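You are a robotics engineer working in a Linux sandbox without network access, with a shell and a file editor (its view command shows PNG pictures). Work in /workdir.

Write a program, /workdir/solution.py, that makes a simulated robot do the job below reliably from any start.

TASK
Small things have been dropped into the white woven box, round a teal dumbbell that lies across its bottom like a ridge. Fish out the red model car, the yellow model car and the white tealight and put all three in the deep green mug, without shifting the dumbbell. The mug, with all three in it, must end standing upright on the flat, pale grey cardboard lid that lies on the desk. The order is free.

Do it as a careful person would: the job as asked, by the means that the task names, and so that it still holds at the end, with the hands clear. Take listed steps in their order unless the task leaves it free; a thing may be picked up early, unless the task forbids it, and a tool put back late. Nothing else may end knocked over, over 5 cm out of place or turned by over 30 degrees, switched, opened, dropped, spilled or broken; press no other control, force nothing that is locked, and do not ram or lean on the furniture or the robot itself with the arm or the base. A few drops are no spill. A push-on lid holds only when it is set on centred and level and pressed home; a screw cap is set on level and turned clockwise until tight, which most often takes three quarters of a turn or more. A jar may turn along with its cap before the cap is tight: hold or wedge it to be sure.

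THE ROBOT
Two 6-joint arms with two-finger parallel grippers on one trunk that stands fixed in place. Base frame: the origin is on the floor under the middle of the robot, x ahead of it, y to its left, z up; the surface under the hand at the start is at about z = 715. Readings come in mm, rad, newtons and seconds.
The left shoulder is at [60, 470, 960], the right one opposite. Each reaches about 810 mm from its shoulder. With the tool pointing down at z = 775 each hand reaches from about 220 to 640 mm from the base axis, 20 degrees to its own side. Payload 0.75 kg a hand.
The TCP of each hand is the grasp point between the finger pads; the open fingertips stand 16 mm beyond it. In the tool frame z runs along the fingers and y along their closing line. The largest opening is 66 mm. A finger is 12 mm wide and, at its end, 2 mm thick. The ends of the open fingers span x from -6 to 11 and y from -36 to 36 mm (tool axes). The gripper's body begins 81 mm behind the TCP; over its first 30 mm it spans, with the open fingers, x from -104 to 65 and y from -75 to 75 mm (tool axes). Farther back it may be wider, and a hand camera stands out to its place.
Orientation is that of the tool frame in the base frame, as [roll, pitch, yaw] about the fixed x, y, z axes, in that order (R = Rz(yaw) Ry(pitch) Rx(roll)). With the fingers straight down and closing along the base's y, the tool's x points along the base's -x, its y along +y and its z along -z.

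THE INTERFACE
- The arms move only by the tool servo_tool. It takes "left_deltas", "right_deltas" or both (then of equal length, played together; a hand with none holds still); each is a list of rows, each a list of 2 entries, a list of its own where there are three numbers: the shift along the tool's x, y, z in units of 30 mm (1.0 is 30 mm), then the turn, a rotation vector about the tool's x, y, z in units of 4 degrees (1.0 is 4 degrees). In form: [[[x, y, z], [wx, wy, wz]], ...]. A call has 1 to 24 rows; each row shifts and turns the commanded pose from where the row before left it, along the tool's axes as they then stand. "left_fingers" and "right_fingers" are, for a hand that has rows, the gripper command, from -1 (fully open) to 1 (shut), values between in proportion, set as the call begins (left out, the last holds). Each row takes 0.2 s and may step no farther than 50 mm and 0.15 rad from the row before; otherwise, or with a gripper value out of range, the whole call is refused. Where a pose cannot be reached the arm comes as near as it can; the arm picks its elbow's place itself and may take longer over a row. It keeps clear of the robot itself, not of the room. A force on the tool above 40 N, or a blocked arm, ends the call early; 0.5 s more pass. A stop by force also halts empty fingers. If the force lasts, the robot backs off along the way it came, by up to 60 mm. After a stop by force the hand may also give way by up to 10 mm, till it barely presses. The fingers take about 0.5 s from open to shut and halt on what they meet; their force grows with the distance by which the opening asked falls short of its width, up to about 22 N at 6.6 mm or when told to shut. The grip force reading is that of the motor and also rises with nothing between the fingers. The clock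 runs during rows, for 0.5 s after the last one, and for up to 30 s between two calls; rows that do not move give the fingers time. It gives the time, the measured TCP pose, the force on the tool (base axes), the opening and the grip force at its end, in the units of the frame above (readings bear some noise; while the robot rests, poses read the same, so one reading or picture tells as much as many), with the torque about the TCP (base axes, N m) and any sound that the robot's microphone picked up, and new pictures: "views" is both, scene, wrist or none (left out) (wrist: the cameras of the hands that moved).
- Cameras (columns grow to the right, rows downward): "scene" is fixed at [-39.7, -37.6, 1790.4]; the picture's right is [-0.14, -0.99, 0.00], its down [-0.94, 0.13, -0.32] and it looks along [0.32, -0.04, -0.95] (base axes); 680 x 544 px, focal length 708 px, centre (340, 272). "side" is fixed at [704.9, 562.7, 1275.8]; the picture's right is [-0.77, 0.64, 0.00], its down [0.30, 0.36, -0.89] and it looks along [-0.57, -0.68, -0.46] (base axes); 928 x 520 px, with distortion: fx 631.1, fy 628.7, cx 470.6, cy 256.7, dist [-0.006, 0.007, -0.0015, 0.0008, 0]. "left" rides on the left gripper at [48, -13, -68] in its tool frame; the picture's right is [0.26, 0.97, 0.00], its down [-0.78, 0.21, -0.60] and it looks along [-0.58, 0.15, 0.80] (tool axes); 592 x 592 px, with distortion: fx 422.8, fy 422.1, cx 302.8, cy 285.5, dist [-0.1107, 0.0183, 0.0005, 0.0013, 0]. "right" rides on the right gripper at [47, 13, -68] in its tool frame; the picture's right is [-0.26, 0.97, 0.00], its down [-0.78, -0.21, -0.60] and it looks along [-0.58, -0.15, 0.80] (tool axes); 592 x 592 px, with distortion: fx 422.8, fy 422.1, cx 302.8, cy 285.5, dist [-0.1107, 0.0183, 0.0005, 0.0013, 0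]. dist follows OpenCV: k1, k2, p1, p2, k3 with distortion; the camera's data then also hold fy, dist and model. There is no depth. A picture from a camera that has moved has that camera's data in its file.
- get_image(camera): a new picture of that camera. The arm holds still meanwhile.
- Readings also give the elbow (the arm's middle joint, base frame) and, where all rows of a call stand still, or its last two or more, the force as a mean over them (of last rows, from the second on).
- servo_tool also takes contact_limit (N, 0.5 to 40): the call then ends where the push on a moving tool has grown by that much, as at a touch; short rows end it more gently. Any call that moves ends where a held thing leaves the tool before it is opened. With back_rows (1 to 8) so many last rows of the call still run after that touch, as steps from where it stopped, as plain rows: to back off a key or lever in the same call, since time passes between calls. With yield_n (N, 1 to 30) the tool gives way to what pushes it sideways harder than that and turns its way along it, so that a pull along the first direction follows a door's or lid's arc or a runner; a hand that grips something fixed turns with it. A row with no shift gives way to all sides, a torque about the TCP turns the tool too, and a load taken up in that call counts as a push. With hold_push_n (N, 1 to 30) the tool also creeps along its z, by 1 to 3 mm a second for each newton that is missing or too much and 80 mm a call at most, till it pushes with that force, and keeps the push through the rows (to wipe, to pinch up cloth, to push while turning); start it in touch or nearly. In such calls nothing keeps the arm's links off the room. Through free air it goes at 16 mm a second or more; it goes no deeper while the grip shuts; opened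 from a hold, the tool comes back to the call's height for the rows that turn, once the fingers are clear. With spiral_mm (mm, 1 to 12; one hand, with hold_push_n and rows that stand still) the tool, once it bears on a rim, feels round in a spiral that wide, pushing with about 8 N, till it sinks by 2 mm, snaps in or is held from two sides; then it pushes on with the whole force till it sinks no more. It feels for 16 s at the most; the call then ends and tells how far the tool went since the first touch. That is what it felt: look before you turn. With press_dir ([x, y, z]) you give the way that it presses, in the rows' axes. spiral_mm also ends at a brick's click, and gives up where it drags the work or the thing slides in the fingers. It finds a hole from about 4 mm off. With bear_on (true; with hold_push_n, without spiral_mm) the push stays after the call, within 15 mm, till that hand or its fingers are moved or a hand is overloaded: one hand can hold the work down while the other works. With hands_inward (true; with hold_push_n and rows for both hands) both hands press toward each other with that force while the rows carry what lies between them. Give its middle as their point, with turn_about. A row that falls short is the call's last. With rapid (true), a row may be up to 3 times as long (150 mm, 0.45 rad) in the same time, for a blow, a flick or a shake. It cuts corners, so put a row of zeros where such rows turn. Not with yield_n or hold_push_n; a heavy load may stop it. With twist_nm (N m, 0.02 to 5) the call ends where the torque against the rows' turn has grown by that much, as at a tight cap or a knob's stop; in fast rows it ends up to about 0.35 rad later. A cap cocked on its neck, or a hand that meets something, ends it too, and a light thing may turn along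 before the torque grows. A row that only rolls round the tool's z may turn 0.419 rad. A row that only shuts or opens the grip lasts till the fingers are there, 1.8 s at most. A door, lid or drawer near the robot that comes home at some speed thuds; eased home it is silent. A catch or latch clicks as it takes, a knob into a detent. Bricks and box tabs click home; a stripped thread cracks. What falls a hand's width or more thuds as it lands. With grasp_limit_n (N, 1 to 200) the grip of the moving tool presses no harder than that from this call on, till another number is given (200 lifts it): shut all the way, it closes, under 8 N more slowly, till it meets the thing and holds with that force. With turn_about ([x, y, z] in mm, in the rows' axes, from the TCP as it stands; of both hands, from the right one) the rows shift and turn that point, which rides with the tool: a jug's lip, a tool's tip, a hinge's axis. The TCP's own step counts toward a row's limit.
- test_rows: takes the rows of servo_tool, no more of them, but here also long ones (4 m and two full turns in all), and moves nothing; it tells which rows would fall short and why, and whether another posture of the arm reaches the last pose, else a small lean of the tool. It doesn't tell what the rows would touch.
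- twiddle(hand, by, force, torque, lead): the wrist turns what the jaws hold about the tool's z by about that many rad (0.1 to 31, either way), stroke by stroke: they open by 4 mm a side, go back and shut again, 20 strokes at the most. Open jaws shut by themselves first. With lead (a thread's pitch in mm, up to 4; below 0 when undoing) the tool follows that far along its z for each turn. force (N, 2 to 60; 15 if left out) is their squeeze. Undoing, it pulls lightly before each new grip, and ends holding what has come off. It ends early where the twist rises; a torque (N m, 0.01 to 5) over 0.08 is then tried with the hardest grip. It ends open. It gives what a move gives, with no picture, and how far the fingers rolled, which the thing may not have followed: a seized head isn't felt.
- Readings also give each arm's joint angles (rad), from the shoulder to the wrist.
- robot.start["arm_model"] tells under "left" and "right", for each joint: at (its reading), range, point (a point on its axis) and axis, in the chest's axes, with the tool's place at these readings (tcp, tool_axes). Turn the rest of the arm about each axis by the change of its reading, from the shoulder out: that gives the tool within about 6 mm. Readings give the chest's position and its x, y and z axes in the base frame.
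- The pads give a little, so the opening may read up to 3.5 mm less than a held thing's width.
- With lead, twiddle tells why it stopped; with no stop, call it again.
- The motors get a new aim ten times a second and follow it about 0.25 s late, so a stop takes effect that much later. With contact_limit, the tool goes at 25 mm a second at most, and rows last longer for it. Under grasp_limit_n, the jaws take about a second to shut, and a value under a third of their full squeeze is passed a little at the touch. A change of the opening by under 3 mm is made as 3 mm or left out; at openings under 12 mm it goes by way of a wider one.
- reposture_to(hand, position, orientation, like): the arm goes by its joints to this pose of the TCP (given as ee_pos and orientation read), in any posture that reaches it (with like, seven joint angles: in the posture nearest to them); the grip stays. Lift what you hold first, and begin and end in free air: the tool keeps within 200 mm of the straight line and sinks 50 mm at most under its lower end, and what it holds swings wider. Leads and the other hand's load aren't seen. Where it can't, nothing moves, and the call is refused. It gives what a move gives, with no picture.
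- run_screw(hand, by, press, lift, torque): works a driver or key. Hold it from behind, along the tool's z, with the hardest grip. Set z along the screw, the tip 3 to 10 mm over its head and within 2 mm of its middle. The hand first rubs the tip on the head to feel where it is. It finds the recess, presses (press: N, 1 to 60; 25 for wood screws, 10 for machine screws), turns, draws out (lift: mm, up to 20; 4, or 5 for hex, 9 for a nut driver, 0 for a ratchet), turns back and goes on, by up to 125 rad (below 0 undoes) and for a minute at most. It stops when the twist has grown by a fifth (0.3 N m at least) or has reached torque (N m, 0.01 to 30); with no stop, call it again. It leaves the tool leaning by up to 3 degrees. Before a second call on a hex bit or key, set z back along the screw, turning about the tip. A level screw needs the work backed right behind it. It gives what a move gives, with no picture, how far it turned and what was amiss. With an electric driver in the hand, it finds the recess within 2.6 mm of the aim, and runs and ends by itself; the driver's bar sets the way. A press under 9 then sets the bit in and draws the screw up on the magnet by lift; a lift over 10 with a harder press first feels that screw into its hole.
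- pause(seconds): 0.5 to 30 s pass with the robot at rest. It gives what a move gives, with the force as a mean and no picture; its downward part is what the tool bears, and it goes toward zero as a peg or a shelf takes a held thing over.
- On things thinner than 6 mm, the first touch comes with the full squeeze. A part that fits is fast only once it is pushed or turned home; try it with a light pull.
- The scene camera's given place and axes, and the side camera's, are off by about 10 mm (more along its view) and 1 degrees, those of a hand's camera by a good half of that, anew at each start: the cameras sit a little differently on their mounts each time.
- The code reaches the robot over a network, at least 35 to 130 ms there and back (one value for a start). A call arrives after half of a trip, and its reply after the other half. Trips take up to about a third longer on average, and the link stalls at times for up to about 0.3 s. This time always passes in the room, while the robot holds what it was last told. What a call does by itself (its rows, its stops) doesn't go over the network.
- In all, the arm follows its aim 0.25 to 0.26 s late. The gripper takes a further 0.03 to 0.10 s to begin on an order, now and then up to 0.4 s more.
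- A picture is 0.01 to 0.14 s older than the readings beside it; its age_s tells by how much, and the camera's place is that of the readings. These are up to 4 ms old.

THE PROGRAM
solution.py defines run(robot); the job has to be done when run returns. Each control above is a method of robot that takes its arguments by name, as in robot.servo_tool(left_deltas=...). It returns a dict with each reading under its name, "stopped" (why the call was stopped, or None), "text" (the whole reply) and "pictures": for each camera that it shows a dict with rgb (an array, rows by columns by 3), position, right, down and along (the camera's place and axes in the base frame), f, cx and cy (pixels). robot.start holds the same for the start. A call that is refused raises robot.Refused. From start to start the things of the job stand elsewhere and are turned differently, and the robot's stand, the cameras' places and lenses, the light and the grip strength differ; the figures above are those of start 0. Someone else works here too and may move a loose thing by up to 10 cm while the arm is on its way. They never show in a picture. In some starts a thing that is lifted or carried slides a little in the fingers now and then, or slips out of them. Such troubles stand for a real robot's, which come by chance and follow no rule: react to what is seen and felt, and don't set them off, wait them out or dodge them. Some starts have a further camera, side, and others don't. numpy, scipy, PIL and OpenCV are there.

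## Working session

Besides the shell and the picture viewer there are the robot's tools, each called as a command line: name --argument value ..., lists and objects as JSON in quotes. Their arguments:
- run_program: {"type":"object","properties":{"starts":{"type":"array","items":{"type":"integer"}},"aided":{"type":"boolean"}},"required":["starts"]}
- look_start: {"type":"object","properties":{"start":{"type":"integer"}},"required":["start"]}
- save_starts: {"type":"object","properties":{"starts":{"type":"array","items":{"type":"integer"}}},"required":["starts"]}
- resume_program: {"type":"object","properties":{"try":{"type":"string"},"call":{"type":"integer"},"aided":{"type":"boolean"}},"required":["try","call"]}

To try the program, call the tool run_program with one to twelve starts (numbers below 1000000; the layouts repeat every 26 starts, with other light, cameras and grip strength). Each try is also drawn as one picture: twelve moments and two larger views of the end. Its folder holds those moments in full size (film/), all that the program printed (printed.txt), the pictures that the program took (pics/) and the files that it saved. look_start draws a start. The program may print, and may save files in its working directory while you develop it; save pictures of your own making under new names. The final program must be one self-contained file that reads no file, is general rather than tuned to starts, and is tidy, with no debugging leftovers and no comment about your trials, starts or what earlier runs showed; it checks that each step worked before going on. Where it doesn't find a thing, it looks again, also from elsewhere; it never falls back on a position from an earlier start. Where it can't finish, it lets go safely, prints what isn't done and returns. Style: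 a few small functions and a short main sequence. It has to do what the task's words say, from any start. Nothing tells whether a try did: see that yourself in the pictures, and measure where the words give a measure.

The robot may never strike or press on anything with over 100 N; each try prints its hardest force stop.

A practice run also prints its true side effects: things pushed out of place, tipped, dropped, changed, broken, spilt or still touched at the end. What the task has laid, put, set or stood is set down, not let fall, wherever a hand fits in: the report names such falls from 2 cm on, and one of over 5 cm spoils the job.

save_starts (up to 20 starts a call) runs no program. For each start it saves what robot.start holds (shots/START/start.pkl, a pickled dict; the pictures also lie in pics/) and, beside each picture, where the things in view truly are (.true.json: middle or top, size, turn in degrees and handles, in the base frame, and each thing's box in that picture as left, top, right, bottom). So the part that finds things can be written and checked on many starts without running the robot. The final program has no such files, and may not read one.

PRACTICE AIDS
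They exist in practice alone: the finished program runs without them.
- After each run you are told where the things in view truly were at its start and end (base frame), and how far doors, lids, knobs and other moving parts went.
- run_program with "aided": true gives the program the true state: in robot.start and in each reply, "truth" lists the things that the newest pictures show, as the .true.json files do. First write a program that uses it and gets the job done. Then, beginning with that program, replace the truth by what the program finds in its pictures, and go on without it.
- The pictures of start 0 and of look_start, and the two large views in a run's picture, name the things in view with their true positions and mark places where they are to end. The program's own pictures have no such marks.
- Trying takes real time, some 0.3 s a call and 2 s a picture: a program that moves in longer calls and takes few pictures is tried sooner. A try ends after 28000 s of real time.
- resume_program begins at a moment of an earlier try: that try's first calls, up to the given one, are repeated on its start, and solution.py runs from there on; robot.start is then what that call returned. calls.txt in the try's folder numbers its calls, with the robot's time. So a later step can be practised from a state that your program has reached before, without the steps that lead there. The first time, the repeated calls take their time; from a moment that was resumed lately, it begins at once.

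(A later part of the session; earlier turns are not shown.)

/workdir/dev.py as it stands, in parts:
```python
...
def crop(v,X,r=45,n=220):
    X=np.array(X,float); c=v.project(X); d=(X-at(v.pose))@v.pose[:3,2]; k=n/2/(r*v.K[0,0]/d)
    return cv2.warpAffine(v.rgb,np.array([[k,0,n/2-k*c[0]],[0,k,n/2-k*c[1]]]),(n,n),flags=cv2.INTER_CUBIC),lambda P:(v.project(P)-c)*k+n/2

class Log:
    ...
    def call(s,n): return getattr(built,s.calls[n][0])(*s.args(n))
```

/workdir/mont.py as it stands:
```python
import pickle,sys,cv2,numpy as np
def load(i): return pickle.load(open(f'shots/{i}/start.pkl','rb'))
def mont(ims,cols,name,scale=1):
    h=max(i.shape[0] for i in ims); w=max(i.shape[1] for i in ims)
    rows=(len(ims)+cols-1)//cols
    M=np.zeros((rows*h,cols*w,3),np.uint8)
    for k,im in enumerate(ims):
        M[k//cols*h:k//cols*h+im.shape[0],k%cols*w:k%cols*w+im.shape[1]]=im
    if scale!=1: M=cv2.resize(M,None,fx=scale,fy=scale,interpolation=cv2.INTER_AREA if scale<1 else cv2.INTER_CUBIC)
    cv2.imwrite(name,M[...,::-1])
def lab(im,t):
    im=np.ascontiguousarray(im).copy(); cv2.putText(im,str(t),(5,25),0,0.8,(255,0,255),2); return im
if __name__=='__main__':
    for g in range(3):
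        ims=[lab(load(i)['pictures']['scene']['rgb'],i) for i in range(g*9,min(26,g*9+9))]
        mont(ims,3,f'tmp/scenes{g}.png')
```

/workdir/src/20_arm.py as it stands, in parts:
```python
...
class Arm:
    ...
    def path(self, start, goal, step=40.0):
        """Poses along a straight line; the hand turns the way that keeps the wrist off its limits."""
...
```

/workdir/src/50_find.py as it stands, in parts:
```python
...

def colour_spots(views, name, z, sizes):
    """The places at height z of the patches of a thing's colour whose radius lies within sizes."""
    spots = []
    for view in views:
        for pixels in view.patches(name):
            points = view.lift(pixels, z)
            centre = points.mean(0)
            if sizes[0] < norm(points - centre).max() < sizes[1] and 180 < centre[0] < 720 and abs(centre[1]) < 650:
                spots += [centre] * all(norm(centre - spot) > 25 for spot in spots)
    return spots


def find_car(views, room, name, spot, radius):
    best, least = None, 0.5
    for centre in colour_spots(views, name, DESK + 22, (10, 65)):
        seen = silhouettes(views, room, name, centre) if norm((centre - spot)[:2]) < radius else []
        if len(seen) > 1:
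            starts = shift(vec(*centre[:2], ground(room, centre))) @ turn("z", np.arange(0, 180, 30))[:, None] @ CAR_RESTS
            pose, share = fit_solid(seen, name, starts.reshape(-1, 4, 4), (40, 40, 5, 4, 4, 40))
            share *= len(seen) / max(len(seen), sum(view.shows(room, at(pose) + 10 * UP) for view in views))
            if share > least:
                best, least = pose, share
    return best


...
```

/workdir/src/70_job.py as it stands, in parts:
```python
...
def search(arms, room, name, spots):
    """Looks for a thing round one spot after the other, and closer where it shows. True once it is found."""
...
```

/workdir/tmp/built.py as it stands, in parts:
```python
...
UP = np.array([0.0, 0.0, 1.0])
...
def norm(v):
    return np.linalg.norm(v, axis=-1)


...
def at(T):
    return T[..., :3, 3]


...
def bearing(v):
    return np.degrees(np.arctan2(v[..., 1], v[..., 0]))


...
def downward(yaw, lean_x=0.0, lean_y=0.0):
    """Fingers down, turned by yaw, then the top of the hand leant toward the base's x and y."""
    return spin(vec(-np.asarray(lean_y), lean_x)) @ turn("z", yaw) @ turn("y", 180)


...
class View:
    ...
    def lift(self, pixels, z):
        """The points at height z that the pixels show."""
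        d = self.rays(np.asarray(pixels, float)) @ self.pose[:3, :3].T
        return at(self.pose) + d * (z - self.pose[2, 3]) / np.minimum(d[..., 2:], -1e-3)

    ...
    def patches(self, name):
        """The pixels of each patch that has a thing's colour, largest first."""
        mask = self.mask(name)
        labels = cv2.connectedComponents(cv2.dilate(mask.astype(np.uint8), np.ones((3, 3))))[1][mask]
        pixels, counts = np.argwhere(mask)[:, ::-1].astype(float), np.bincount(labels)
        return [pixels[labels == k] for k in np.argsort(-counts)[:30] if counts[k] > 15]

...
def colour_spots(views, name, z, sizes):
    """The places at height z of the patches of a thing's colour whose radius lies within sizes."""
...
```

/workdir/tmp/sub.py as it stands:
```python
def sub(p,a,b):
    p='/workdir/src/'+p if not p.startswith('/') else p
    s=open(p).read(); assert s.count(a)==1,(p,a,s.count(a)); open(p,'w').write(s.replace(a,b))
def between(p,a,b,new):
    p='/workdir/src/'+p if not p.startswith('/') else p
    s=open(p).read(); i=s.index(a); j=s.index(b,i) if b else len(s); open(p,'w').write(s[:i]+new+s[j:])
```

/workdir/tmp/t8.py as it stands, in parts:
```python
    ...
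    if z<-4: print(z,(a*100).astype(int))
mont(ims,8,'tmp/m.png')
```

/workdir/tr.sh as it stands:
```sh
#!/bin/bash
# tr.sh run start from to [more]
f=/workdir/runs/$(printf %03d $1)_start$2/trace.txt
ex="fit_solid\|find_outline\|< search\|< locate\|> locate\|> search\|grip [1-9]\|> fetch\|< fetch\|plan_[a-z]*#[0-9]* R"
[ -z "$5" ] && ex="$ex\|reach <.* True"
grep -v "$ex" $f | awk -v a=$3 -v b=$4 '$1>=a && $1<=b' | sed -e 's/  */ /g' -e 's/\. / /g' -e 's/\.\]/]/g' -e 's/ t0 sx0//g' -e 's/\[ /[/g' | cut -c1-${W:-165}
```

```bash
cd /workdir && grep -B3 "find_car#16\|find_car#22\|find_car#24\|find_car#26" runs/014_start67/trace.txt | grep "fit_solid\|find_car" | cut -c1-120; python - <<'E'
import sys; sys.path.insert(0,'.')
from dev import *
L=Log(14,67); ims=[];ms=[]
for n,X in ((27,(321,160,735)),(28,(321,160,735)),(32,(319,144,735)),(33,(319,144,735)),(36,(319,144,735)),(37,(319,144,735))):
    v=L.V[n]; im,f=crop(v,X,70,260); ims.append(lab(im,n)); im=im.copy()
    for k,p in enumerate(v.patches('red car')):
        for u in f(v.lift(p,700)).round().astype(int): cv2.circle(im,tuple(u),0,[(0,255,0),(0,0,255),(255,255,0)][k%3],-1)
    ms.append(im); print(n,[len(p) for p in v.patches('red car')], colour_spots([v],'red car',737,(10,65)))
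mont(ims+ms,6,'tmp/m.png')
E
```

```text
  183     fit_solid (<[327.8 145.4 755.1] y-33 t85 sx84> 0.38)
  183     find_car#16 (v27 v28)  red car [317.6 161.7 737.5] 170 -> None 0s TRUE [380. 330. 738.] y-90 t0 ; [321. 160. 7
  222     fit_solid (<[322.5 128.2 751.8] y153 t89 sx88> 0.44)
  222     find_car#22 (v32 v33)  red car [317.5 141.7 736.7] 170 -> None 0s TRUE [380. 330. 738.] y-90 t0 ; [319. 144. 7
  228     fit_solid (<[319.6 142.8 736.6] y91 t2 sx1> 0.92)
  228     find_car#23 (v34 v35)  red car [379.4 166.1 735. ] 170 -> <[319.6 142.8 736.6] y91 t2 sx1> 0s TRUE [380. 330. 
  234     fit_solid (<[321.7 125.5 751.3] y-79 t96 sx84> 0.48)
  234     find_car#24 (v36 v37)  red car [319.6 142.8 736.6] 30 -> None 0s TRUE [380. 330. 738.] y-90 t0 ; [319. 144. 73
  240     find_car#25 (v38 v39)  red car [379.9 326.1 735. ] 170 -> None 0s TRUE [380. 330. 738.] y-90 t0 ; [319. 144. 7
  247     fit_solid (<[320.7 128.1 753.2] y-77 t94 sx86> 0.44)
  247     find_car#26 (v40 v41)  red car [319.4 156.3 735. ] 170 -> None 0s TRUE [380. 330. 738.] y-90 t0 ; [319. 144. 7
27 [1118, 1038] [array([323.6, 136.5, 737. ]), array([321.8, 183.2, 737. ])]
28 [2472] [array([323.7, 151.6, 737. ])]
32 [1071, 976] [array([319.1, 166.9, 737. ]), array([321.7, 120.4, 737. ])]
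33 [2144] [array([322.4, 141.3, 737. ])]
36 [1272, 1123] [array([318.4, 166.3, 737. ]), array([321.3, 119.8, 737. ])]
37 [2209] [array([321.9, 139.6, 737. ])]
```

View /workdir/tmp/m.png

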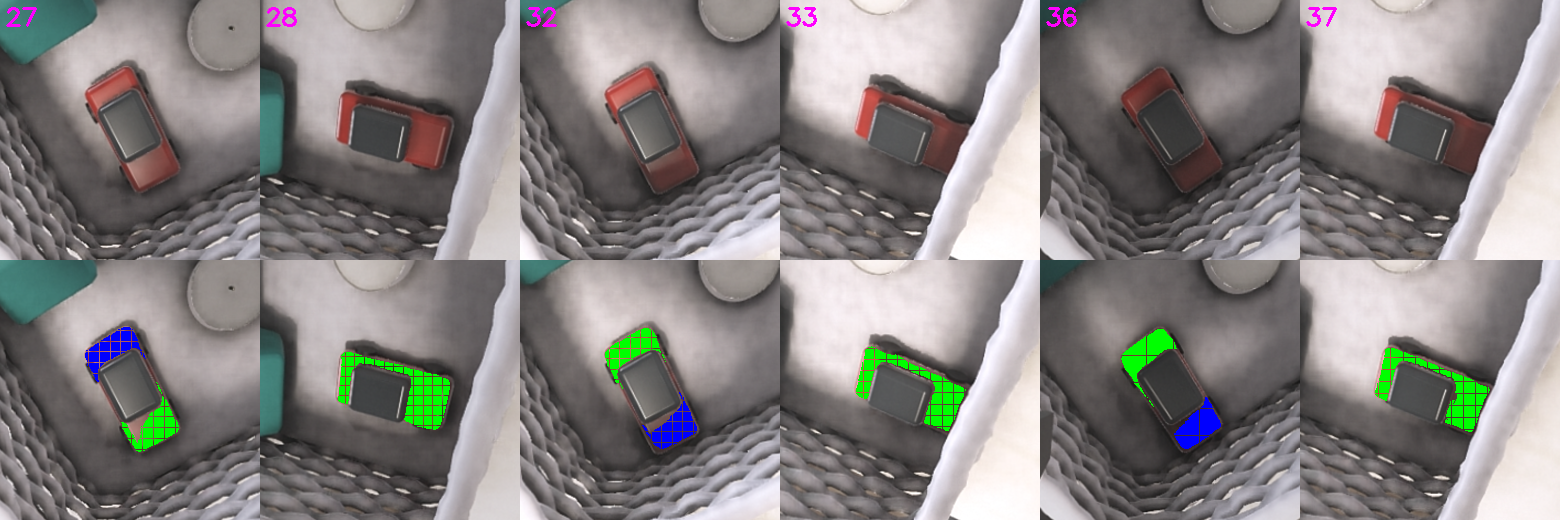

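```bash
cd /workdir && python - <<'E'
import sys; sys.path.insert(0,'tmp')
from sub import *
between('50_find.py','def colour_spots(','def find_car(','''def colour_spots(views, name, z, sizes):
    """The places at height z of the patches of a thing's colour whose radius lies within sizes; near patches count as one."""
    spots = []
    for view in views:
        patches = [view.lift(pixels, z) for pixels in view.patches(name)]
        for points in patches:
            centre = points.mean(0)
            if sizes[0] < norm(points - centre).max() < sizes[1] and 180 < centre[0] < 720 and abs(centre[1]) < 650:
                whole = np.concatenate([other for other in patches if norm(other - centre).max() < sizes[1]])
                centre = (whole.min(0) + whole.max(0)) / 2
                spots += [centre] * all(norm(centre - spot) > 15 for spot in spots)
    return spots


''')
E
python - <<'E'
import sys; sys.path.insert(0,'.')
from dev import *
L=Log(14,67)
for n in (16,22,24,26):
    T=L.call(n); print(None if T is None else (at(T),bearing(T[:3,0])))
E
./tr.sh 14 57 270 520 | cut -c1-150
```

```text
(array([321.9, 159. , 737.4]), np.float64(90.15596545563056))
(array([319.7, 143.2, 734.6]), np.float64(91.54920706459389))
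(array([319.6, 143. , 735.4]), np.float64(91.7234705772354))
(array([319.5, 142.5, 735.4]), np.float64(91.53532894250112))
 274 find_tealight#29 (v41 v42) tealight [368.2 109.1 735 ] 170 -> None 2s TRUE [498 98 742] y-97 t90
 282 find_tealight#30 (v43 v44) tealight [370.1 289.1 735 ] 170 -> None 2s TRUE [498 98 742] y-97 t90
 291 find_tealight#31 (v45 v46) tealight [488.2 107.8 735 ] 170 -> None 2s TRUE [498 98 742] y-97 t90
 297 find_tealight#32 (v47 v48) tealight [490.1 287.8 735 ] 170 -> None 2s TRUE [498 98 742] y-97 t90
 307 find_tealight#33 (v49 v50) tealight [530 150 730] 170 -> <[437.1 286.9 730 ] y0> 1s TRUE [498 98 742] y-97 t90
 312 find_tealight#34 (v51 v52) tealight [437.1 286.9 730 ] 30 -> <[437.8 286.5 731.4] y0> 0s TRUE [498 98 742] y-97 t90
 312 find_car#35 (v51 v52) yellow car [437 281.8 732.5] 100 -> None 0s TRUE [437 282 738] y-92 t0 ; [374 97 738] y-89 t0
 312 plan_grasp#36 L tealight -> (<[437.6 280.7 740.2] y-74 l5,-16> 60.24 3.43) 1s 
 312 > pick L tealight <[437.6 280.7 740.2] y-74 l5,-16> 60.24
 325 recheck#38 v53 tealight -> <[437.6 283.1 730.8] y0> 0s TRUE [498 98 742] y-97 t90
 330 grip 0 -> 26.9 at [439 276.6 737.5] lag [4.1 -3 2.6]
 331 ** MOVED model car [436 282 741] [436 282 765] yaw -74.0 tilt 0
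 333 < pick -> <[4.3 0 8.4] y-74 l-17,-0> 0s TRUE [498 98 742] y-97 t90
 333 > drop_in L tealight <[4.3 0 8.4] y-74 l-17,-0>
 333 in_hand#39 v54 tealight <[4.3 0 8.4] y-74 l-17,-0> -> <[4.3 0 8.4] y-74 l-17,-0> 0s TRUE [498 98 742] y-97 t90
 333 plan_release#40 L tealight <[4.3 0 8.4] y-74 l-17,-0> 37 -> (<[369.2 -21.7 820.3] y-106 l-8,8> 3.36) 0s 
 337 in_hand#41 v55 tealight <[4.3 0 8.4] y-74 l-17,-0> -> <[4.3 0 8.4] y-74 l-17,-0> 0s TRUE [498 98 742] y-97 t90
 337 recheck#42 v55 mug -> <[367.1 -14.4 809.4] y-60> 0s TRUE [368.1 -15.2 810 ] y-62 t0
 340 in_hand#43 v56 tealight <[4.3 0 8.4] y-74 l-17,-0> -> <[4.3 0 8.4] y-74 l-17,-0> 0s TRUE [498 98 742] y-97 t90
 340 recheck#44 v56 mug -> <[367.6 -15.4 807.8] y-60> 0s TRUE [368.1 -15.2 810 ] y-62 t0
 343 < drop_in -> True 1s TRUE [498 98 742] y-97 t90
 352 find_tealight#46 (v57 v58) tealight [370 -18.1 808.7] 24 -> None 1s TRUE [498 98 742] y-97 t90
 352 find_in_mug#45 (v57 v58) tealight -> None 1s TRUE [498 98 742] y-97 t90
 358 find_tealight#47 (v59 v60) tealight [368.6 -18.7 735 ] 170 -> None 4s TRUE [498 98 742] y-97 t90
 358 plan_grasp#48 L red car -> (<[376 106.1 745.2] y90 l19,25> 44.04 14.83) 1s 
 358 > pick L red car <[376 106.1 745.2] y90 l19,25> 44.04
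 378 recheck#50 v61 red car -> <[373.1 96.5 732.2] y91 t1 sx1> 0s TRUE [367 -15 738] y119 t163 ; [374 97 738] y-89 t0
 384 grip 0 -> 27.2 at [378.7 104.1 748.4] lag [3.7 -2.6 3.9]
 387 !! STOP stopped in row 3 (left hand): the held thing left the tool; the commanded pose is now the measured one call 212
 387 ** MOVED model car [374 98 738] [369 103 738] yaw -97.0 tilt 0
 387 reach <[375.7 105.5 775.2] y90 l19,25> False err [-2.1 3.3 -4.4] lag [0 0 0] n 1 w 0.0
 387 < pick -> None 0s TRUE [367 -15 738] y119 t163 ; [369 103 738] y-97 t0
 395 find_car#51 (v62 v63) red car [373.6 108.8 735 ] 170 -> None 0s TRUE [367 -15 738] y119 t163 ; [369 103 738] y-97 t0
 401 find_car#52 (v64 v65) red car [428.3 118.5 735 ] 170 -> <[368.4 102.1 732.6] y83 t1 sx1> 0s TRUE [367 -15 738] y119 t163 ; [369 103 738] y-97 t0
 406 find_car#53 (v66 v67) red car [368.4 102.1 732.6] 30 -> <[369.6 83.2 752.2] y-123 t95 sx82> 0s TRUE [367 -15 738] y119 t163 ; [369 103 738] y-97 
 406 plan_grasp#54 L red car -> (<[372.5 91 759.3] y98 l23,33> 50.86 36.22) 1s 
 406 plan_rake#56 L red car -> (<[373.9 87.7 800.4] y-1 l6,15> [60 35 0] 0.39) 1s 
 406 > rake L red car <[373.9 87.7 800.4] y-1 l6,15> [60 35 0]
 414 grip 0 -> 0.0 at [375.4 86.4 910.4] lag [-1.2 -2.2 -4.1]
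 417 recheck#58 v68 red car -> None 0s TRUE [367 -15 738] y119 t163 ; [369 103 738] y-97 t0
 420 < rake -> None 0s TRUE [367 -15 738] y119 t163 ; [369 103 738] y-97 t0
 427 find_car#59 (v69 v70) red car [369.6 83.2 752.2] 170 -> <[368.4 102.7 732 ] y83 t2 sx2> 0s TRUE [367 -15 738] y119 t163 ; [369 103 738] y-97 t0
 427 plan_grasp#60 L red car -> (<[370.8 106.3 747.4] y-103 l22,20> 45.98 18.48) 1s 
 427 > pick L red car <[370.8 106.3 747.4] y-103 l22,20> 45.98
 443 recheck#62 v71 red car -> <[368.6 102.8 732.6] y83 t2 sx2> 0s TRUE [367 -15 738] y119 t163 ; [369 103 738] y-97 t0
 448 grip 0 -> 28.6 at [371.6 105.1 746.1] lag [-0.5 0.8 -7 ]
 450 ** MOVED model car [369 103 738] [365 103 761] yaw -109.0 tilt 0
 450 ** MOVED model car [365 103 761] [365 103 770] yaw -109.0 tilt 0
 452 < pick -> <[2.9 0 13.7] y167 l23,17> 0s TRUE [367 -15 738] y119 t163 ; [365 105 902] y-109 t0
 452 > drop_in L red car <[2.9 0 13.7] y167 l23,17>
 452 in_hand#63 v72 red car <[2.9 0 13.7] y167 l23,17> -> <[-1.5 -0.1 10.7] y-167 t22 sx18> 0s TRUE [367 -15 738] y119 t163 ; [365 105 902] y-109 t0
 452 plan_release#64 L red car <[-1.5 -0.1 10.7] y-167 t22 sx18> 37 -> (<[362.9 -20.6 827.6] y14 l-41,-11> 2.63) 0s 
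 460 in_hand#65 v73 red car <[-1.5 -0.1 10.7] y-167 t22 sx18> -> <[-1.4 -0.1 9.3] y-168 t20 sx16> 0s TRUE [367 -15 738] y119 t163 ; [329 -29 871] y15 
 460 recheck#66 v73 mug -> <[366.2 -16 809 ] y-60> 0s TRUE [366.8 -15.4 810 ] y-61 t0
 466 in_hand#67 v74 red car <[-1.5 -0.1 10.7] y-167 t22 sx18> -> <[-1.5 -0.1 10.7] y-167 t22 sx18> 0s TRUE [367 -15 738] y119 t163 ; [371 -17 819] y14
 466 recheck#68 v74 mug -> <[365.4 -17.2 809.6] y-60> 0s TRUE [366.8 -15.4 810 ] y-61 t0
 468 < drop_in -> True 1s TRUE [367 -15 738] y119 t163 ; [365 -25 777] y-108 t123
 479 find_in_mug#69 (v75 v76) red car -> <[368.8 -24 778.1] y66 t54 sx52> 0s TRUE [367 -15 738] y119 t163 ; [365 -25 777] y-108 t123
 479 plan_grasp#70 L yellow car -> (<[435.7 276 740.9] y-90 l0,-19> 48.72 1.93) 1s 
 479 > pick L yellow car <[435.7 276 740.9] y-90 l0,-19> 48.72
 497 recheck#72 v77 yellow car -> None 0s TRUE [367 -15 738] y119 t163 ; [365 -25 777] y-108 t123
 497 < pick -> None 0s TRUE [367 -15 738] y119 t163 ; [365 -25 777] y-108 t123
 505 find_car#73 (v78 v79) yellow car [436.5 275 735 ] 170 -> None 0s TRUE [367 -15 738] y119 t163 ; [365 -25 777] y-108 t123
 510 find_car#74 (v80 v81) yellow car [428.3 118.5 735 ] 170 -> None 0s TRUE [367 -15 738] y119 t163 ; [365 -25 777] y-108 t123
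 514 find_car#75 (v82 v83) yellow car [430 278.5 735 ] 170 -> None 0s TRUE [367 -15 738] y119 t163 ; [365 -25 777] y-108 t123
 519 find_car#76 (v84 v85) yellow car [368.2 109.1 735 ] 170 -> None 0s TRUE [367 -15 738] y119 t163 ; [365 -25 777] y-108 t123
```

```bash
cd /workdir && ./tr.sh 14 57 83 270 | grep -v "plan_rake\|grip 0" | cut -c1-150; python - <<'E'
import sys; sys.path.insert(0,'.')
from dev import *
L=Log(14,57); ims=[]
for n in (35,36,37,38,45,46,49,50):
    v=L.V[n]; im,f=crop(v,(498,98,742),60,200); ims.append(lab(im,n))
for n in (49,50,51,52,53):
    v=L.V[n]; im,f=crop(v,(437,284,735),60,200); ims.append(lab(im,n))
for n in (56,57,74): ims.append(lab(cv2.resize(L.V[n].rgb,(200,200)),n))
mont(ims,8,'tmp/m.png')
E
```

```text
 114 recheck#8 v23 tealight -> <[469.7 118.9 728.9] y0> 0s TRUE [471 120 731] y-90 t0
 115 ** MOVED tealight [470 120 731] [517 106 731] yaw -92.0 tilt 0
 124 ** MOVED tealight [517 106 731] [523 98 731] yaw -81.0 tilt 0
 130 < rake -> None 0s TRUE [523 98 731] y-81 t0
 136 find_tealight#9 (v24 v25) tealight [515.9 112.2 728.9] 170 -> <[523.1 96 729.8] y0> 0s TRUE [523 98 731] y-81 t0
 136 SABOTAGE tealight 75.0 -56.0 32.331378154023085
 136 SABOTAGE red car -62.0 -104.0 1.4516961062528784
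 136 > rake L red car <[395.2 120.8 765.8] y-103 l21,17> [-23.7 -23.2 -0 ]
 152 recheck#14 v26 red car -> <[391 117.9 732.2] y91 t1 sx1> 0s TRUE [431 280 738] y-90 t0 ; [392 120 738] y-90 t0
 162 ** MOVED model car [390 120 738] [378 95 738] yaw -90.0 tilt 0
 164 ** MOVED model car [378 95 738] [374 98 738] yaw -89.0 tilt 0
 168 < rake -> None 0s TRUE [431 280 738] y-90 t0 ; [374 98 738] y-89 t0
 172 find_car#15 (v27 v28) red car [367.3 94.7 732.2] 170 -> None 0s TRUE [431 280 738] y-90 t0 ; [374 98 738] y-89 t0
 177 find_car#16 (v29 v30) red car [428.3 118.5 735 ] 170 -> <[373.4 97.1 732.3] y91 t1 sx1> 1s TRUE [431 280 738] y-90 t0 ; [374 98 738] y-89 t0
 177 SABOTAGE yellow car 8 85.0 0.1331749982878356
 177 > rake L yellow car <[429.7 272 763.8] y-50 l-6,-16> [8.4 4.5 -0 ]
 188 recheck#19 v31 yellow car -> <[431.3 278.9 731.8] y90 t2 sx2> 0s TRUE [431 280 738] y-90 t0 ; [374 98 738] y-89 t0
 201 ** MOVED model car [430 280 738] [436 282 741] yaw -91.0 tilt 11
 206 < rake -> None 0s TRUE [437 283 738] y-92 t0 ; [374 98 738] y-89 t0
 210 find_car#20 (v32 v33) yellow car [439.7 283.5 731.8] 170 -> <[437 281.8 732.5] y88 t1 sx1> 0s TRUE [437 283 738] y-92 t0 ; [374 98 738] y-89 t0
 210 SABOTAGE done
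 210 plan_grasp#21 L tealight -> (<[519.6 99.6 744.8] y-8 l-23,19> 41.33 159.15) 1s 
 210 > rake L tealight <[515.6 102.7 756.6] y-10 l-18,19> [-65 20 0]
 225 recheck#25 v34 tealight -> <[522 96.5 730.9] y0> 0s TRUE [523 98 731] y-81 t0
 239 ** MOVED tealight [523 98 731] [498 98 742] yaw -97.0 tilt 90
 246 < rake -> None 0s TRUE [498 98 742] y-97 t90
 251 find_tealight#26 (v35 v36) tealight [457 116.5 730.9] 170 -> None 2s TRUE [498 98 742] y-97 t90
 258 find_tealight#27 (v37 v38) tealight [428.3 118.5 735 ] 170 -> None 2s TRUE [498 98 742] y-97 t90
 267 find_tealight#28 (v39 v40) tealight [430 278.5 735 ] 170 -> None 2s TRUE [498 98 742] y-97 t90
```

View /workdir/tmp/m.png

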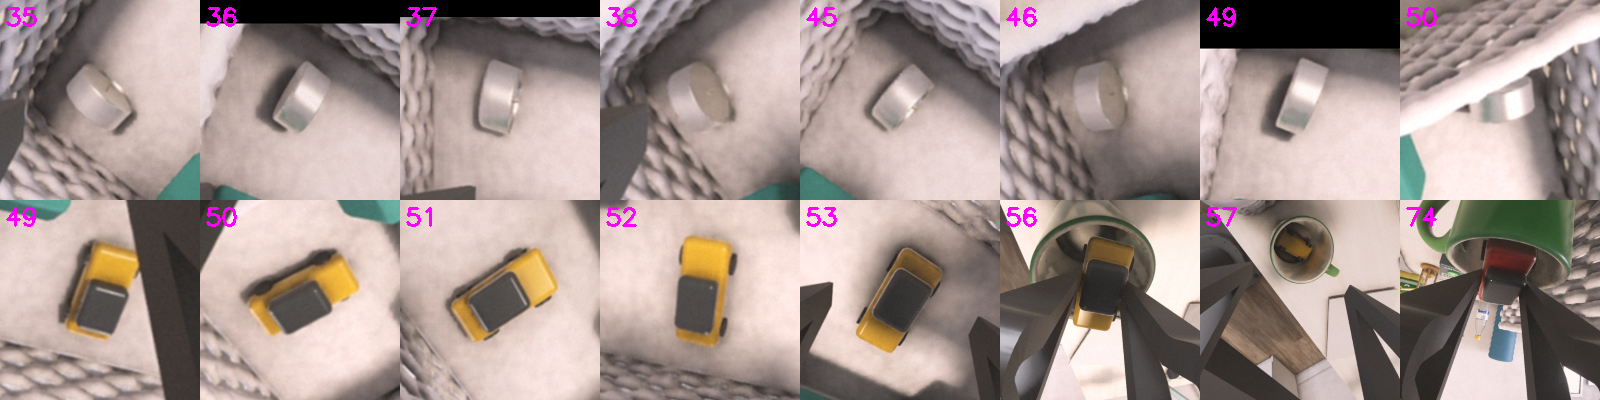

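```bash
cd /workdir && cat > tmp/rakes.py <<'E'
import sys,glob,re,numpy as np
np.set_printoptions(precision=0,suppress=True)
sys.path.insert(0,'/workdir')
from dev import *
num=lambda s:np.array([float(x) for x in s.split()])
def truths(l): return [(num(a),int(y),int(t)) for a,y,t in re.findall(r'\[([^\]]*)\] y(-?\d+) t(\d+)',l.split('TRUE')[1])] if 'TRUE' in l else []
for d in sorted(glob.glob('/workdir/runs/%03d_start*'%int(sys.argv[1]))):
    T=open(d+'/trace.txt').read().splitlines(); box=num(re.search(r'-> <\[([^\]]*)\]',[l for l in T if 'find_box' in l][0]).group(1))
    for i,l in enumerate(T):
        if '> rake' not in l: continue
        j=next(k for k in range(i,len(T)) if '< rake' in T[k]); m=re.search(r'rake (\w) +(.*?) <\[([^\]]*)\] y(-?\d+) l(-?\d+),(-?\d+)> \[([^\]]*)\]',l)
        p,way=num(m.group(3)),num(m.group(7)); rc=[x for x in T[i:j] if 'recheck' in x]
        if not rc or '-> None' in rc[0]: print(d[-2:],l.split()[0],m.group(2)[:3],'rel',(p-box)[:2],'no recheck' if not rc else 'recheck None', [x.split()[-1] for x in T[i:j] if 'fit_solid' in x or 'find_outline' in x]); continue
        a=min(truths(rc[0]),key=lambda t:norm(t[0]-p)); b=min(truths(T[j]),key=lambda t:norm(t[0]-a[0]-way/2))
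        P=downward(float(m.group(4)),float(m.group(5)),float(m.group(6))); u=-UP@P[:3,:3]; w=way/(norm(way)+1e-9)@P[:3,:3]
        print(d[-2:],l.split()[0],m.group(2)[:3],'rel',(a[0]-box)[:2],'way',way[:2],'got',(b[0]-a[0])[:2],'tilt',b[2],'| down in tool',(100*u)[:2],'way in tool',(100*w)[:2], 'F' if any('False' in x for x in T[i:j]) else '')
E
python tmp/rakes.py 14
```

```text
53 84 tea rel [ 28.2 -76.4] recheck None ['0.19)']
53 126 tea rel [ 40.1 -81.7] way [ 19.2 -36.1] got [ 20. -32.] tilt 0 | down in tool [  9.3 -42.2] way in tool [-6.6 90.1] 
53 164 red rel [-39.9 -81.7] way [-51.6  -2.8] got [-46.  -7.] tilt 0 | down in tool [ 39.  -35.9] way in tool [-90.1   4. ] 
53 201 red rel [-85.9 -88.7] way [-6.7  5.7] got [0. 0.] tilt 0 | down in tool [-27.1  22.9] way in tool [80.3 59. ] 
53 235 yel rel [ 0.1 78.3] way [-90.7  -9.8] got [-88. -12.] tilt 0 | down in tool [37.6 28.2] way in tool [-92.7  12.6] 
53 277 yel rel [-87.9  66.3] way [-3.9 58.5] got [-2. 30.] tilt 0 | down in tool [-31.1  -5.8] way in tool [ 8.7 99.2] 
53 309 tea rel [  57.  -106.3] recheck None ['0.04)']
53 388 red rel [ -79.3 -106.7] recheck None ['0.27)']
53 419 red rel [-93.9 -60.7] way [ 35. -60.] got [0. 0.] tilt 0 | down in tool [-28.3   9.9] way in tool [-57.9 -81.1] 
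53 451 red rel [-93.9 -60.7] way [ 65. -25.] got [ 61. -20.] tilt 0 | down in tool [30.8 33.2] way in tool [-5.5 94.2] 
53 483 red rel [-26.  -62.5] recheck None ['0.28)']
53 552 yel rel [-83.9  71.3] recheck None []
53 576 yel rel [-82.   70.5] recheck None ['0.25)']
53 599 yel rel [-88.9  94.3] way [65. 10.] got [0. 0.] tilt 0 | down in tool [-18.9  25.7] way in tool [17.4 95.9] 
53 664 yel rel [-88.9  94.3] way [ 65. -15.] got [ 60. -13.] tilt 0 | down in tool [42.9 32.4] way in tool [89.   0.7] 
57 81 tea rel [ 41.9 -78.5] way [46.1 -6.7] got [ 52. -22.] tilt 0 | down in tool [36.3 25.7] way in tool [-92.   -5.7] 
57 136 red rel [-37.1 -78.5] way [-23.7 -23.2] got [-18. -22.] tilt 0 | down in tool [35.8 28. ] way in tool [-75.7 -47.2] 
57 177 yel rel [ 1.9 81.5] way [8.4 4.5] got [6. 3.] tilt 0 | down in tool [-14.4 -25.6] way in tool [-22.1  95. ] 
57 210 tea rel [  93.9 -100.5] way [-65.  20.] got [-25.   0.] tilt 90 | down in tool [35.4 26.3] way in tool [92.1  7. ] 
57 406 red rel [ -55.2 -110.8] recheck None ['0.29)']
59 82 tea rel [ 40.9 -77.4] way [20.6 23. ] got [16. 18.] tilt 0 | down in tool [46.1 25.8] way in tool [-60.5  79.1] 
59 139 red rel [-39.1 -77.4] way [-23.7 -23.2] got [-21. -22.] tilt 0 | down in tool [38.2 28.5] way in tool [-75.5 -45.2] 
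59 173 red rel [-55.6 -75. ] recheck None ['0.43)']
59 196 yel rel [ 0.9 82.6] way [-74.   25.3] got [-70.  21.] tilt 0 | down in tool [36.2 37.9] way in tool [-90.3  -8.5] 
59 291 red rel [-60.1 -99.4] way [60. 25.] got [53. 35.] tilt 0 | down in tool [ 26.1 -26.8] way in tool [96.2 -0.8] 
59 355 red rel [ -6.7 -40.9] recheck None ['0.25)']
59 385 red rel [ -7.1 -64.4] way [ 10. -10.] got [ 9. -5.] tilt 0 | down in tool [19.4 19.7] way in tool [-97.7  -4.9] 
59 470 yel rel [-69.1 103.6] way [ 65. -25.] got [ 62. -19.] tilt 0 | down in tool [36.2 31.8] way in tool [91.8  3.8] 
59 596 yel rel [-7.1 84.6] way [ 5. -5.] got [ 4. -1.] tilt 0 | down in tool [-19.2 -17.7] way in tool [-96.9  18.8] 
67 83 tea rel [ 40.3 -76.1] way [-43.7  21.9] got [-36.  12.] tilt 0 | down in tool [22.3 21.1] way in tool [96.5  8.9] 
67 140 red rel [-39.7 -76.1] way [-23.1  -7. ] got [-19. -10.] tilt 0 | down in tool [26.6 23. ] way in tool [-55.3 -75.9] 
67 188 red rel [-58.7 -86.1] way [ -4.1 -16.3] got [ -2. -16.] tilt 0 | down in tool [34.1 28.2] way in tool [-93.3  -1.8] 
69 86 tea rel [ 45.3 -77.2] way [ 36.2 -41.1] got [ 5. -7.] tilt 0 | down in tool [ 36.1 -34.2] way in tool [-73.   47.5] 
69 145 tea rel [ 50.3 -84.2] way [ 44.1 -29.3] got [ 5. -2.] tilt 0 | down in tool [ 43.6 -35.9] way in tool [-61.5  55. ] 
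69 188 red rel [-34.7 -77.2] way [-49.2  12.2] got [-45.  15.] tilt 0 | down in tool [ 38.  -31.1] way in tool [-92.  -22.6] 
69 222 red rel [-80.  -89.7] recheck None ['0.56)']
69 307 yel rel [ 5.3 82.8] way [ 91.5 -12.5] got [ 82. -16.] tilt 0 | down in tool [ 35.1 -33.9] way in tool [-93.6  -9.3] 
69 385 red rel [-79.7 -62.2] way [65.  5.] got [0. 0.] tilt 0 | down in tool [-3.9 28.1] way in tool [-29.7  91.3] 
69 439 red rel [-80.5 -90.3] recheck None ['0.56)']
69 478 red rel [-79.7 -62.2] way [ 65. -15.] got [ 60. -17.] tilt 0 | down in tool [ 39.6 -31.1] way in tool [91.5 21.3] 
69 510 red rel [-19.7 -79.2] way [25.  5.] got [20.  3.] tilt 0 | down in tool [16.2 22.9] way in tool [-54.9  82.9] 
69 604 yel rel [87.3 66.8] way [-70.   0.] got [0. 0.] tilt 0 | down in tool [-24.9 -23.1] way in tool [  6.3 -97.3] 
69 646 yel rel [82.1 83.3] recheck None ['0.47)']
69 665 yel rel [78.5 83.7] recheck None ['0.26)']
69 687 yel rel [79.1 38.9] recheck None ['0.40)']
69 712 yel rel [78.8 89.6] recheck None ['0.53)']
69 737 yel rel [78.8 42.6] recheck None ['0.69)']
69 767 yel rel [78.5 87.9] recheck None ['0.58)']
69 790 yel rel [78.3 44.7] recheck None ['0.06)']
69 812 yel rel [78.9 80.8] recheck None ['0.37)']
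69 831 yel rel [78.4 86. ] recheck None ['0.28)']
72 82 tea rel [ 40.8 -74.5] way [-43.8 -36.9] got [-36. -37.] tilt 0 | down in tool [ 36.7 -16.6] way in tool [-64.7 -75.3] 
72 137 red rel [-39.2 -74.5] way [-52.5 -22.5] got [-49. -24.] tilt 0 | down in tool [43.2 37.6] way in tool [-52.4 -63.5] 
72 186 red rel [-75.6 -96.7] recheck None ['0.27)']
72 281 yel rel [ 0.8 85.5] way [-62.    5.8] got [-58.   7.] tilt 0 | down in tool [31.3 25. ] way in tool [-94.2  20.2] 
72 374 red rel [-88.2 -98.5] way [65. 20.] got [61. 19.] tilt 0 | down in tool [ 34.2 -41.5] way in tool [ 85.3 -23.9] 
```

```bash
cd /workdir && ./tr.sh 14 69 86 190 all | grep -v "plan_rake\|grip 0\|find_car" | cut -c1-140; for a in "53 201" "53 419" "53 599" "69 385" "69 604" "53 277"; do set -- $a; ./tr.sh 14 $1 $2 $2 | grep "> rake"; done; ./tr.sh 14 53 277 305 all | cut -c1-150
```

```text
 86 calibrate#0 (L R) (v1 v2 v3 v4..) -> (arr2039 True) 12s 
 86 find_box#1 <[324.1 98.3 753.5] y1 t1 sx1> arr2039 -> <[324.7 97.2 715 ] y0> 0s 
 86 find_tealight#2 (v12 v13 v14 v15..) tealight [324.7 97.2 715 ] 175 -> <[363.9 22.6 730.7] y0> 2s TRUE [370 20 731] y-90 t0
 86 find_mug#5 (v1 v3 v5 v7..) mug [400 -100 0] 330 -> <[309.7 -152.8 808.7] y-4> 3s TRUE [312 -155 810] y0 t0
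 86 < survey -> None 22s 
 86 SABOTAGE tealight 75.0 -116.0 9.103351582376614
 86 > rake L tealight <[353.6 30.5 757.3] y-83 l-23,19> [36.2 -41.1 -0 ]
 116 reach <[353.6 30.5 910 ] y-83 l-23,19> True err [0.5 0.4 -0.5] lag [1.4 2.1 -10.3] n 1 w 0.0
 117 reach <[353.6 30.5 812.3] y-83 l-23,19> True err [0.1 -0.2 -0.2] lag [0.6 4.1 -10 ] n 1 w 0.0
 117 recheck#8 v23 tealight -> <[362.7 19.8 731.5] y0> 0s TRUE [370 20 731] y-90 t0
 120 reach <[352.4 27.7 784.3] y-83 l-23,19> True err [-0.2 -1.1 0.2] lag [-0.5 -0 -6.9] n 2 w 0.0
 122 reach <[352.4 27.7 763.3] y-83 l-23,19> True err [-0.4 0.7 -1.5] lag [4.3 -3.9 11.5] n 3 w 0.0
 130 ** MOVED tealight [370 20 731] [375 13 731] yaw -89.0 tilt 0
 133 reach <[389.6 -22.4 910 ] y-84 l-23,20> True err [-0.1 0.8 -0 ] lag [-0.4 -4.5 29 ] n 2 w 0.0
 136 < rake -> None 0s TRUE [375 13 731] y-89 t0
 145 find_tealight#9 (v24 v25) tealight [398.9 -21.4 731.5] 170 -> <[368 10.7 730.3] y0> 0s TRUE [375 13 731] y-89 t0
 145 SABOTAGE tealight 87.0 -116.0 14.164859304553428
 145 > rake L tealight <[356.2 17.8 756.9] y-75 l-28,20> [44.1 -29.3 -0 ]
 154 reach <[356.2 17.8 910 ] y-75 l-28,20> True err [-0.7 -1 3.1] lag [3.4 0.8 4.1] n 1 w 0.0
 156 reach <[356.2 17.8 811.9] y-75 l-28,20> True err [1.4 0.5 1.7] lag [2 -0.4 2.2] n 1 w 0.0
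 156 recheck#13 v26 tealight -> <[367.9 12.3 730.5] y0> 0s TRUE [375 13 731] y-89 t0
 157 reach <[356.1 19.3 783.9] y-75 l-28,20> True err [-0.2 -0.4 0.4] lag [2 -0.2 1.8] n 1 w 0.0
 159 reach <[356.1 19.3 762.9] y-75 l-28,20> True err [0.4 0.3 -1.6] lag [2.3 -6 21.3] n 2 w 0.0
 167 ** MOVED tealight [375 13 731] [380 10 731] yaw -91.0 tilt 0
 169 reach <[397.8 -17.2 910 ] y-75 l-28,21> True err [0.8 1.6 -14.7] lag [0.9 -2.6 26.6] n 1 w 0.0
 172 reach <[398.2 -15.3 910 ] y-75 l-27,20> True err [1.1 0.5 -4.5] lag [0.7 -4.4 34.5] n 2 w 0.0
 174 < rake -> None 0s TRUE [380 11 731] y-91 t0
 181 find_tealight#14 (v27 v28) tealight [412 -17 730.5] 170 -> None 3s TRUE [380 11 731] y-91 t0
 188 find_tealight#15 (v29 v30) tealight [325 17.2 735 ] 170 -> <[375.9 10.4 729.8] y0> 0s TRUE [380 11 731] y-91 t0
 188 SABOTAGE red car -90.0 -68.0 3.5002143737254103
 188 > rake L red car <[288.7 21.2 762.3] y176 l24,17> [-49.2 12.2 -0 ]
 201 > rake L red car <[253.6 45.8 801.8] y-5 l17,12> [-6.7 5.7 -0 ]
 419 > rake L red car <[242 119.9 799.8] y-6 l17,4> [35 -60 0]
 599 > rake L yellow car <[247.5 222 799.9] y-90 l15,-11> [65 10 0]
 385 > rake L red car <[248.3 7.7 802.2] y-68 l16,4> [65 5 0]
 604 > rake L yellow car <[403.9 178 798 ] y-88 l-13,-15> [-70 0 0]
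 277 > rake L yellow car <[252.3 196.1 800.8] y-2 l18,-4> [-3.9 58.5 -0 ]
 277 find_car#27 (v36 v37) yellow car [239.9 220.9 732 ] 170 -> <[244.4 197.7 753 ] y-43 t94 sx84> 1s TRUE [242 218 738] y-90 t0 ; [244 63 738] y-90 t
 277 plan_rake#28 L yellow car -> (<[252.3 196.1 800.8] y-2 l18,-4> [-3.9 58.5 -0 ] 0.51) 1s 
 277 plan_rake#29 L yellow car -> (<[252.7 196.3 800.7] y-1 l19,-5> [-3.9 58.5 -0 ] 0.51) 1s 
 277 SABOTAGE yellow car -90 104.0 0.5148220260586659
 277 > rake L yellow car <[252.3 196.1 800.8] y-2 l18,-4> [-3.9 58.5 -0 ]
 287 grip 0 -> 0.0 at [253.7 195.3 904.3] lag [1.3 -1.6 5.1]
 287 reach <[252.3 196.1 910 ] y-2 l18,-4> True err [0.3 0.7 1.3] lag [-1.5 -0.7 11.5] n 1 w 0.0
 289 reach <[252.3 196.1 855.8] y-2 l18,-4> True err [-0.5 -1.1 -1.5] lag [3.7 -3 3.7] n 2 w 0.0
 289 recheck#30 v38 yellow car -> <[247.4 195.3 753 ] y-43 t94 sx84> 0s TRUE [242 218 738] y-90 t0 ; [244 63 738] y-90 t0
 291 reach <[255.3 193.7 827.8] y-2 l18,-4> True err [-0 0.5 0.4] lag [0.8 -0.2 1 ] n 1 w 0.0
 293 reach <[255.3 193.7 806.8] y-2 l18,-4> True err [-0.1 1.2 -1 ] lag [0.2 -2.5 1.4] n 2 w 0.0
 300 ** MOVED model car [244 218 738] [240 246 738] yaw -92.0 tilt 0
 300 ** MOVED model car [244 63 738] [237 90 738] yaw -92.0 tilt 0
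 300 ** MOVED tealight [392 37 731] [382 60 731] yaw -92.0 tilt 0
 300 ** MOVED dumbbell [580 450 741] [325 175 756] yaw -2.0 tilt 0
 300 ** MOVED woven box [330 150 782] [325 175 782] yaw -92.0 tilt 0
 302 reach <[247.1 248.6 910 ] y-2 l19,-5> True err [0.3 5.5 -0.7] lag [1.8 -7.5 6.5] n 1 w 0.0
 305 < rake -> None 0s TRUE [240 248 738] y-92 t0 ; [236 92 738] y-92 t0
```

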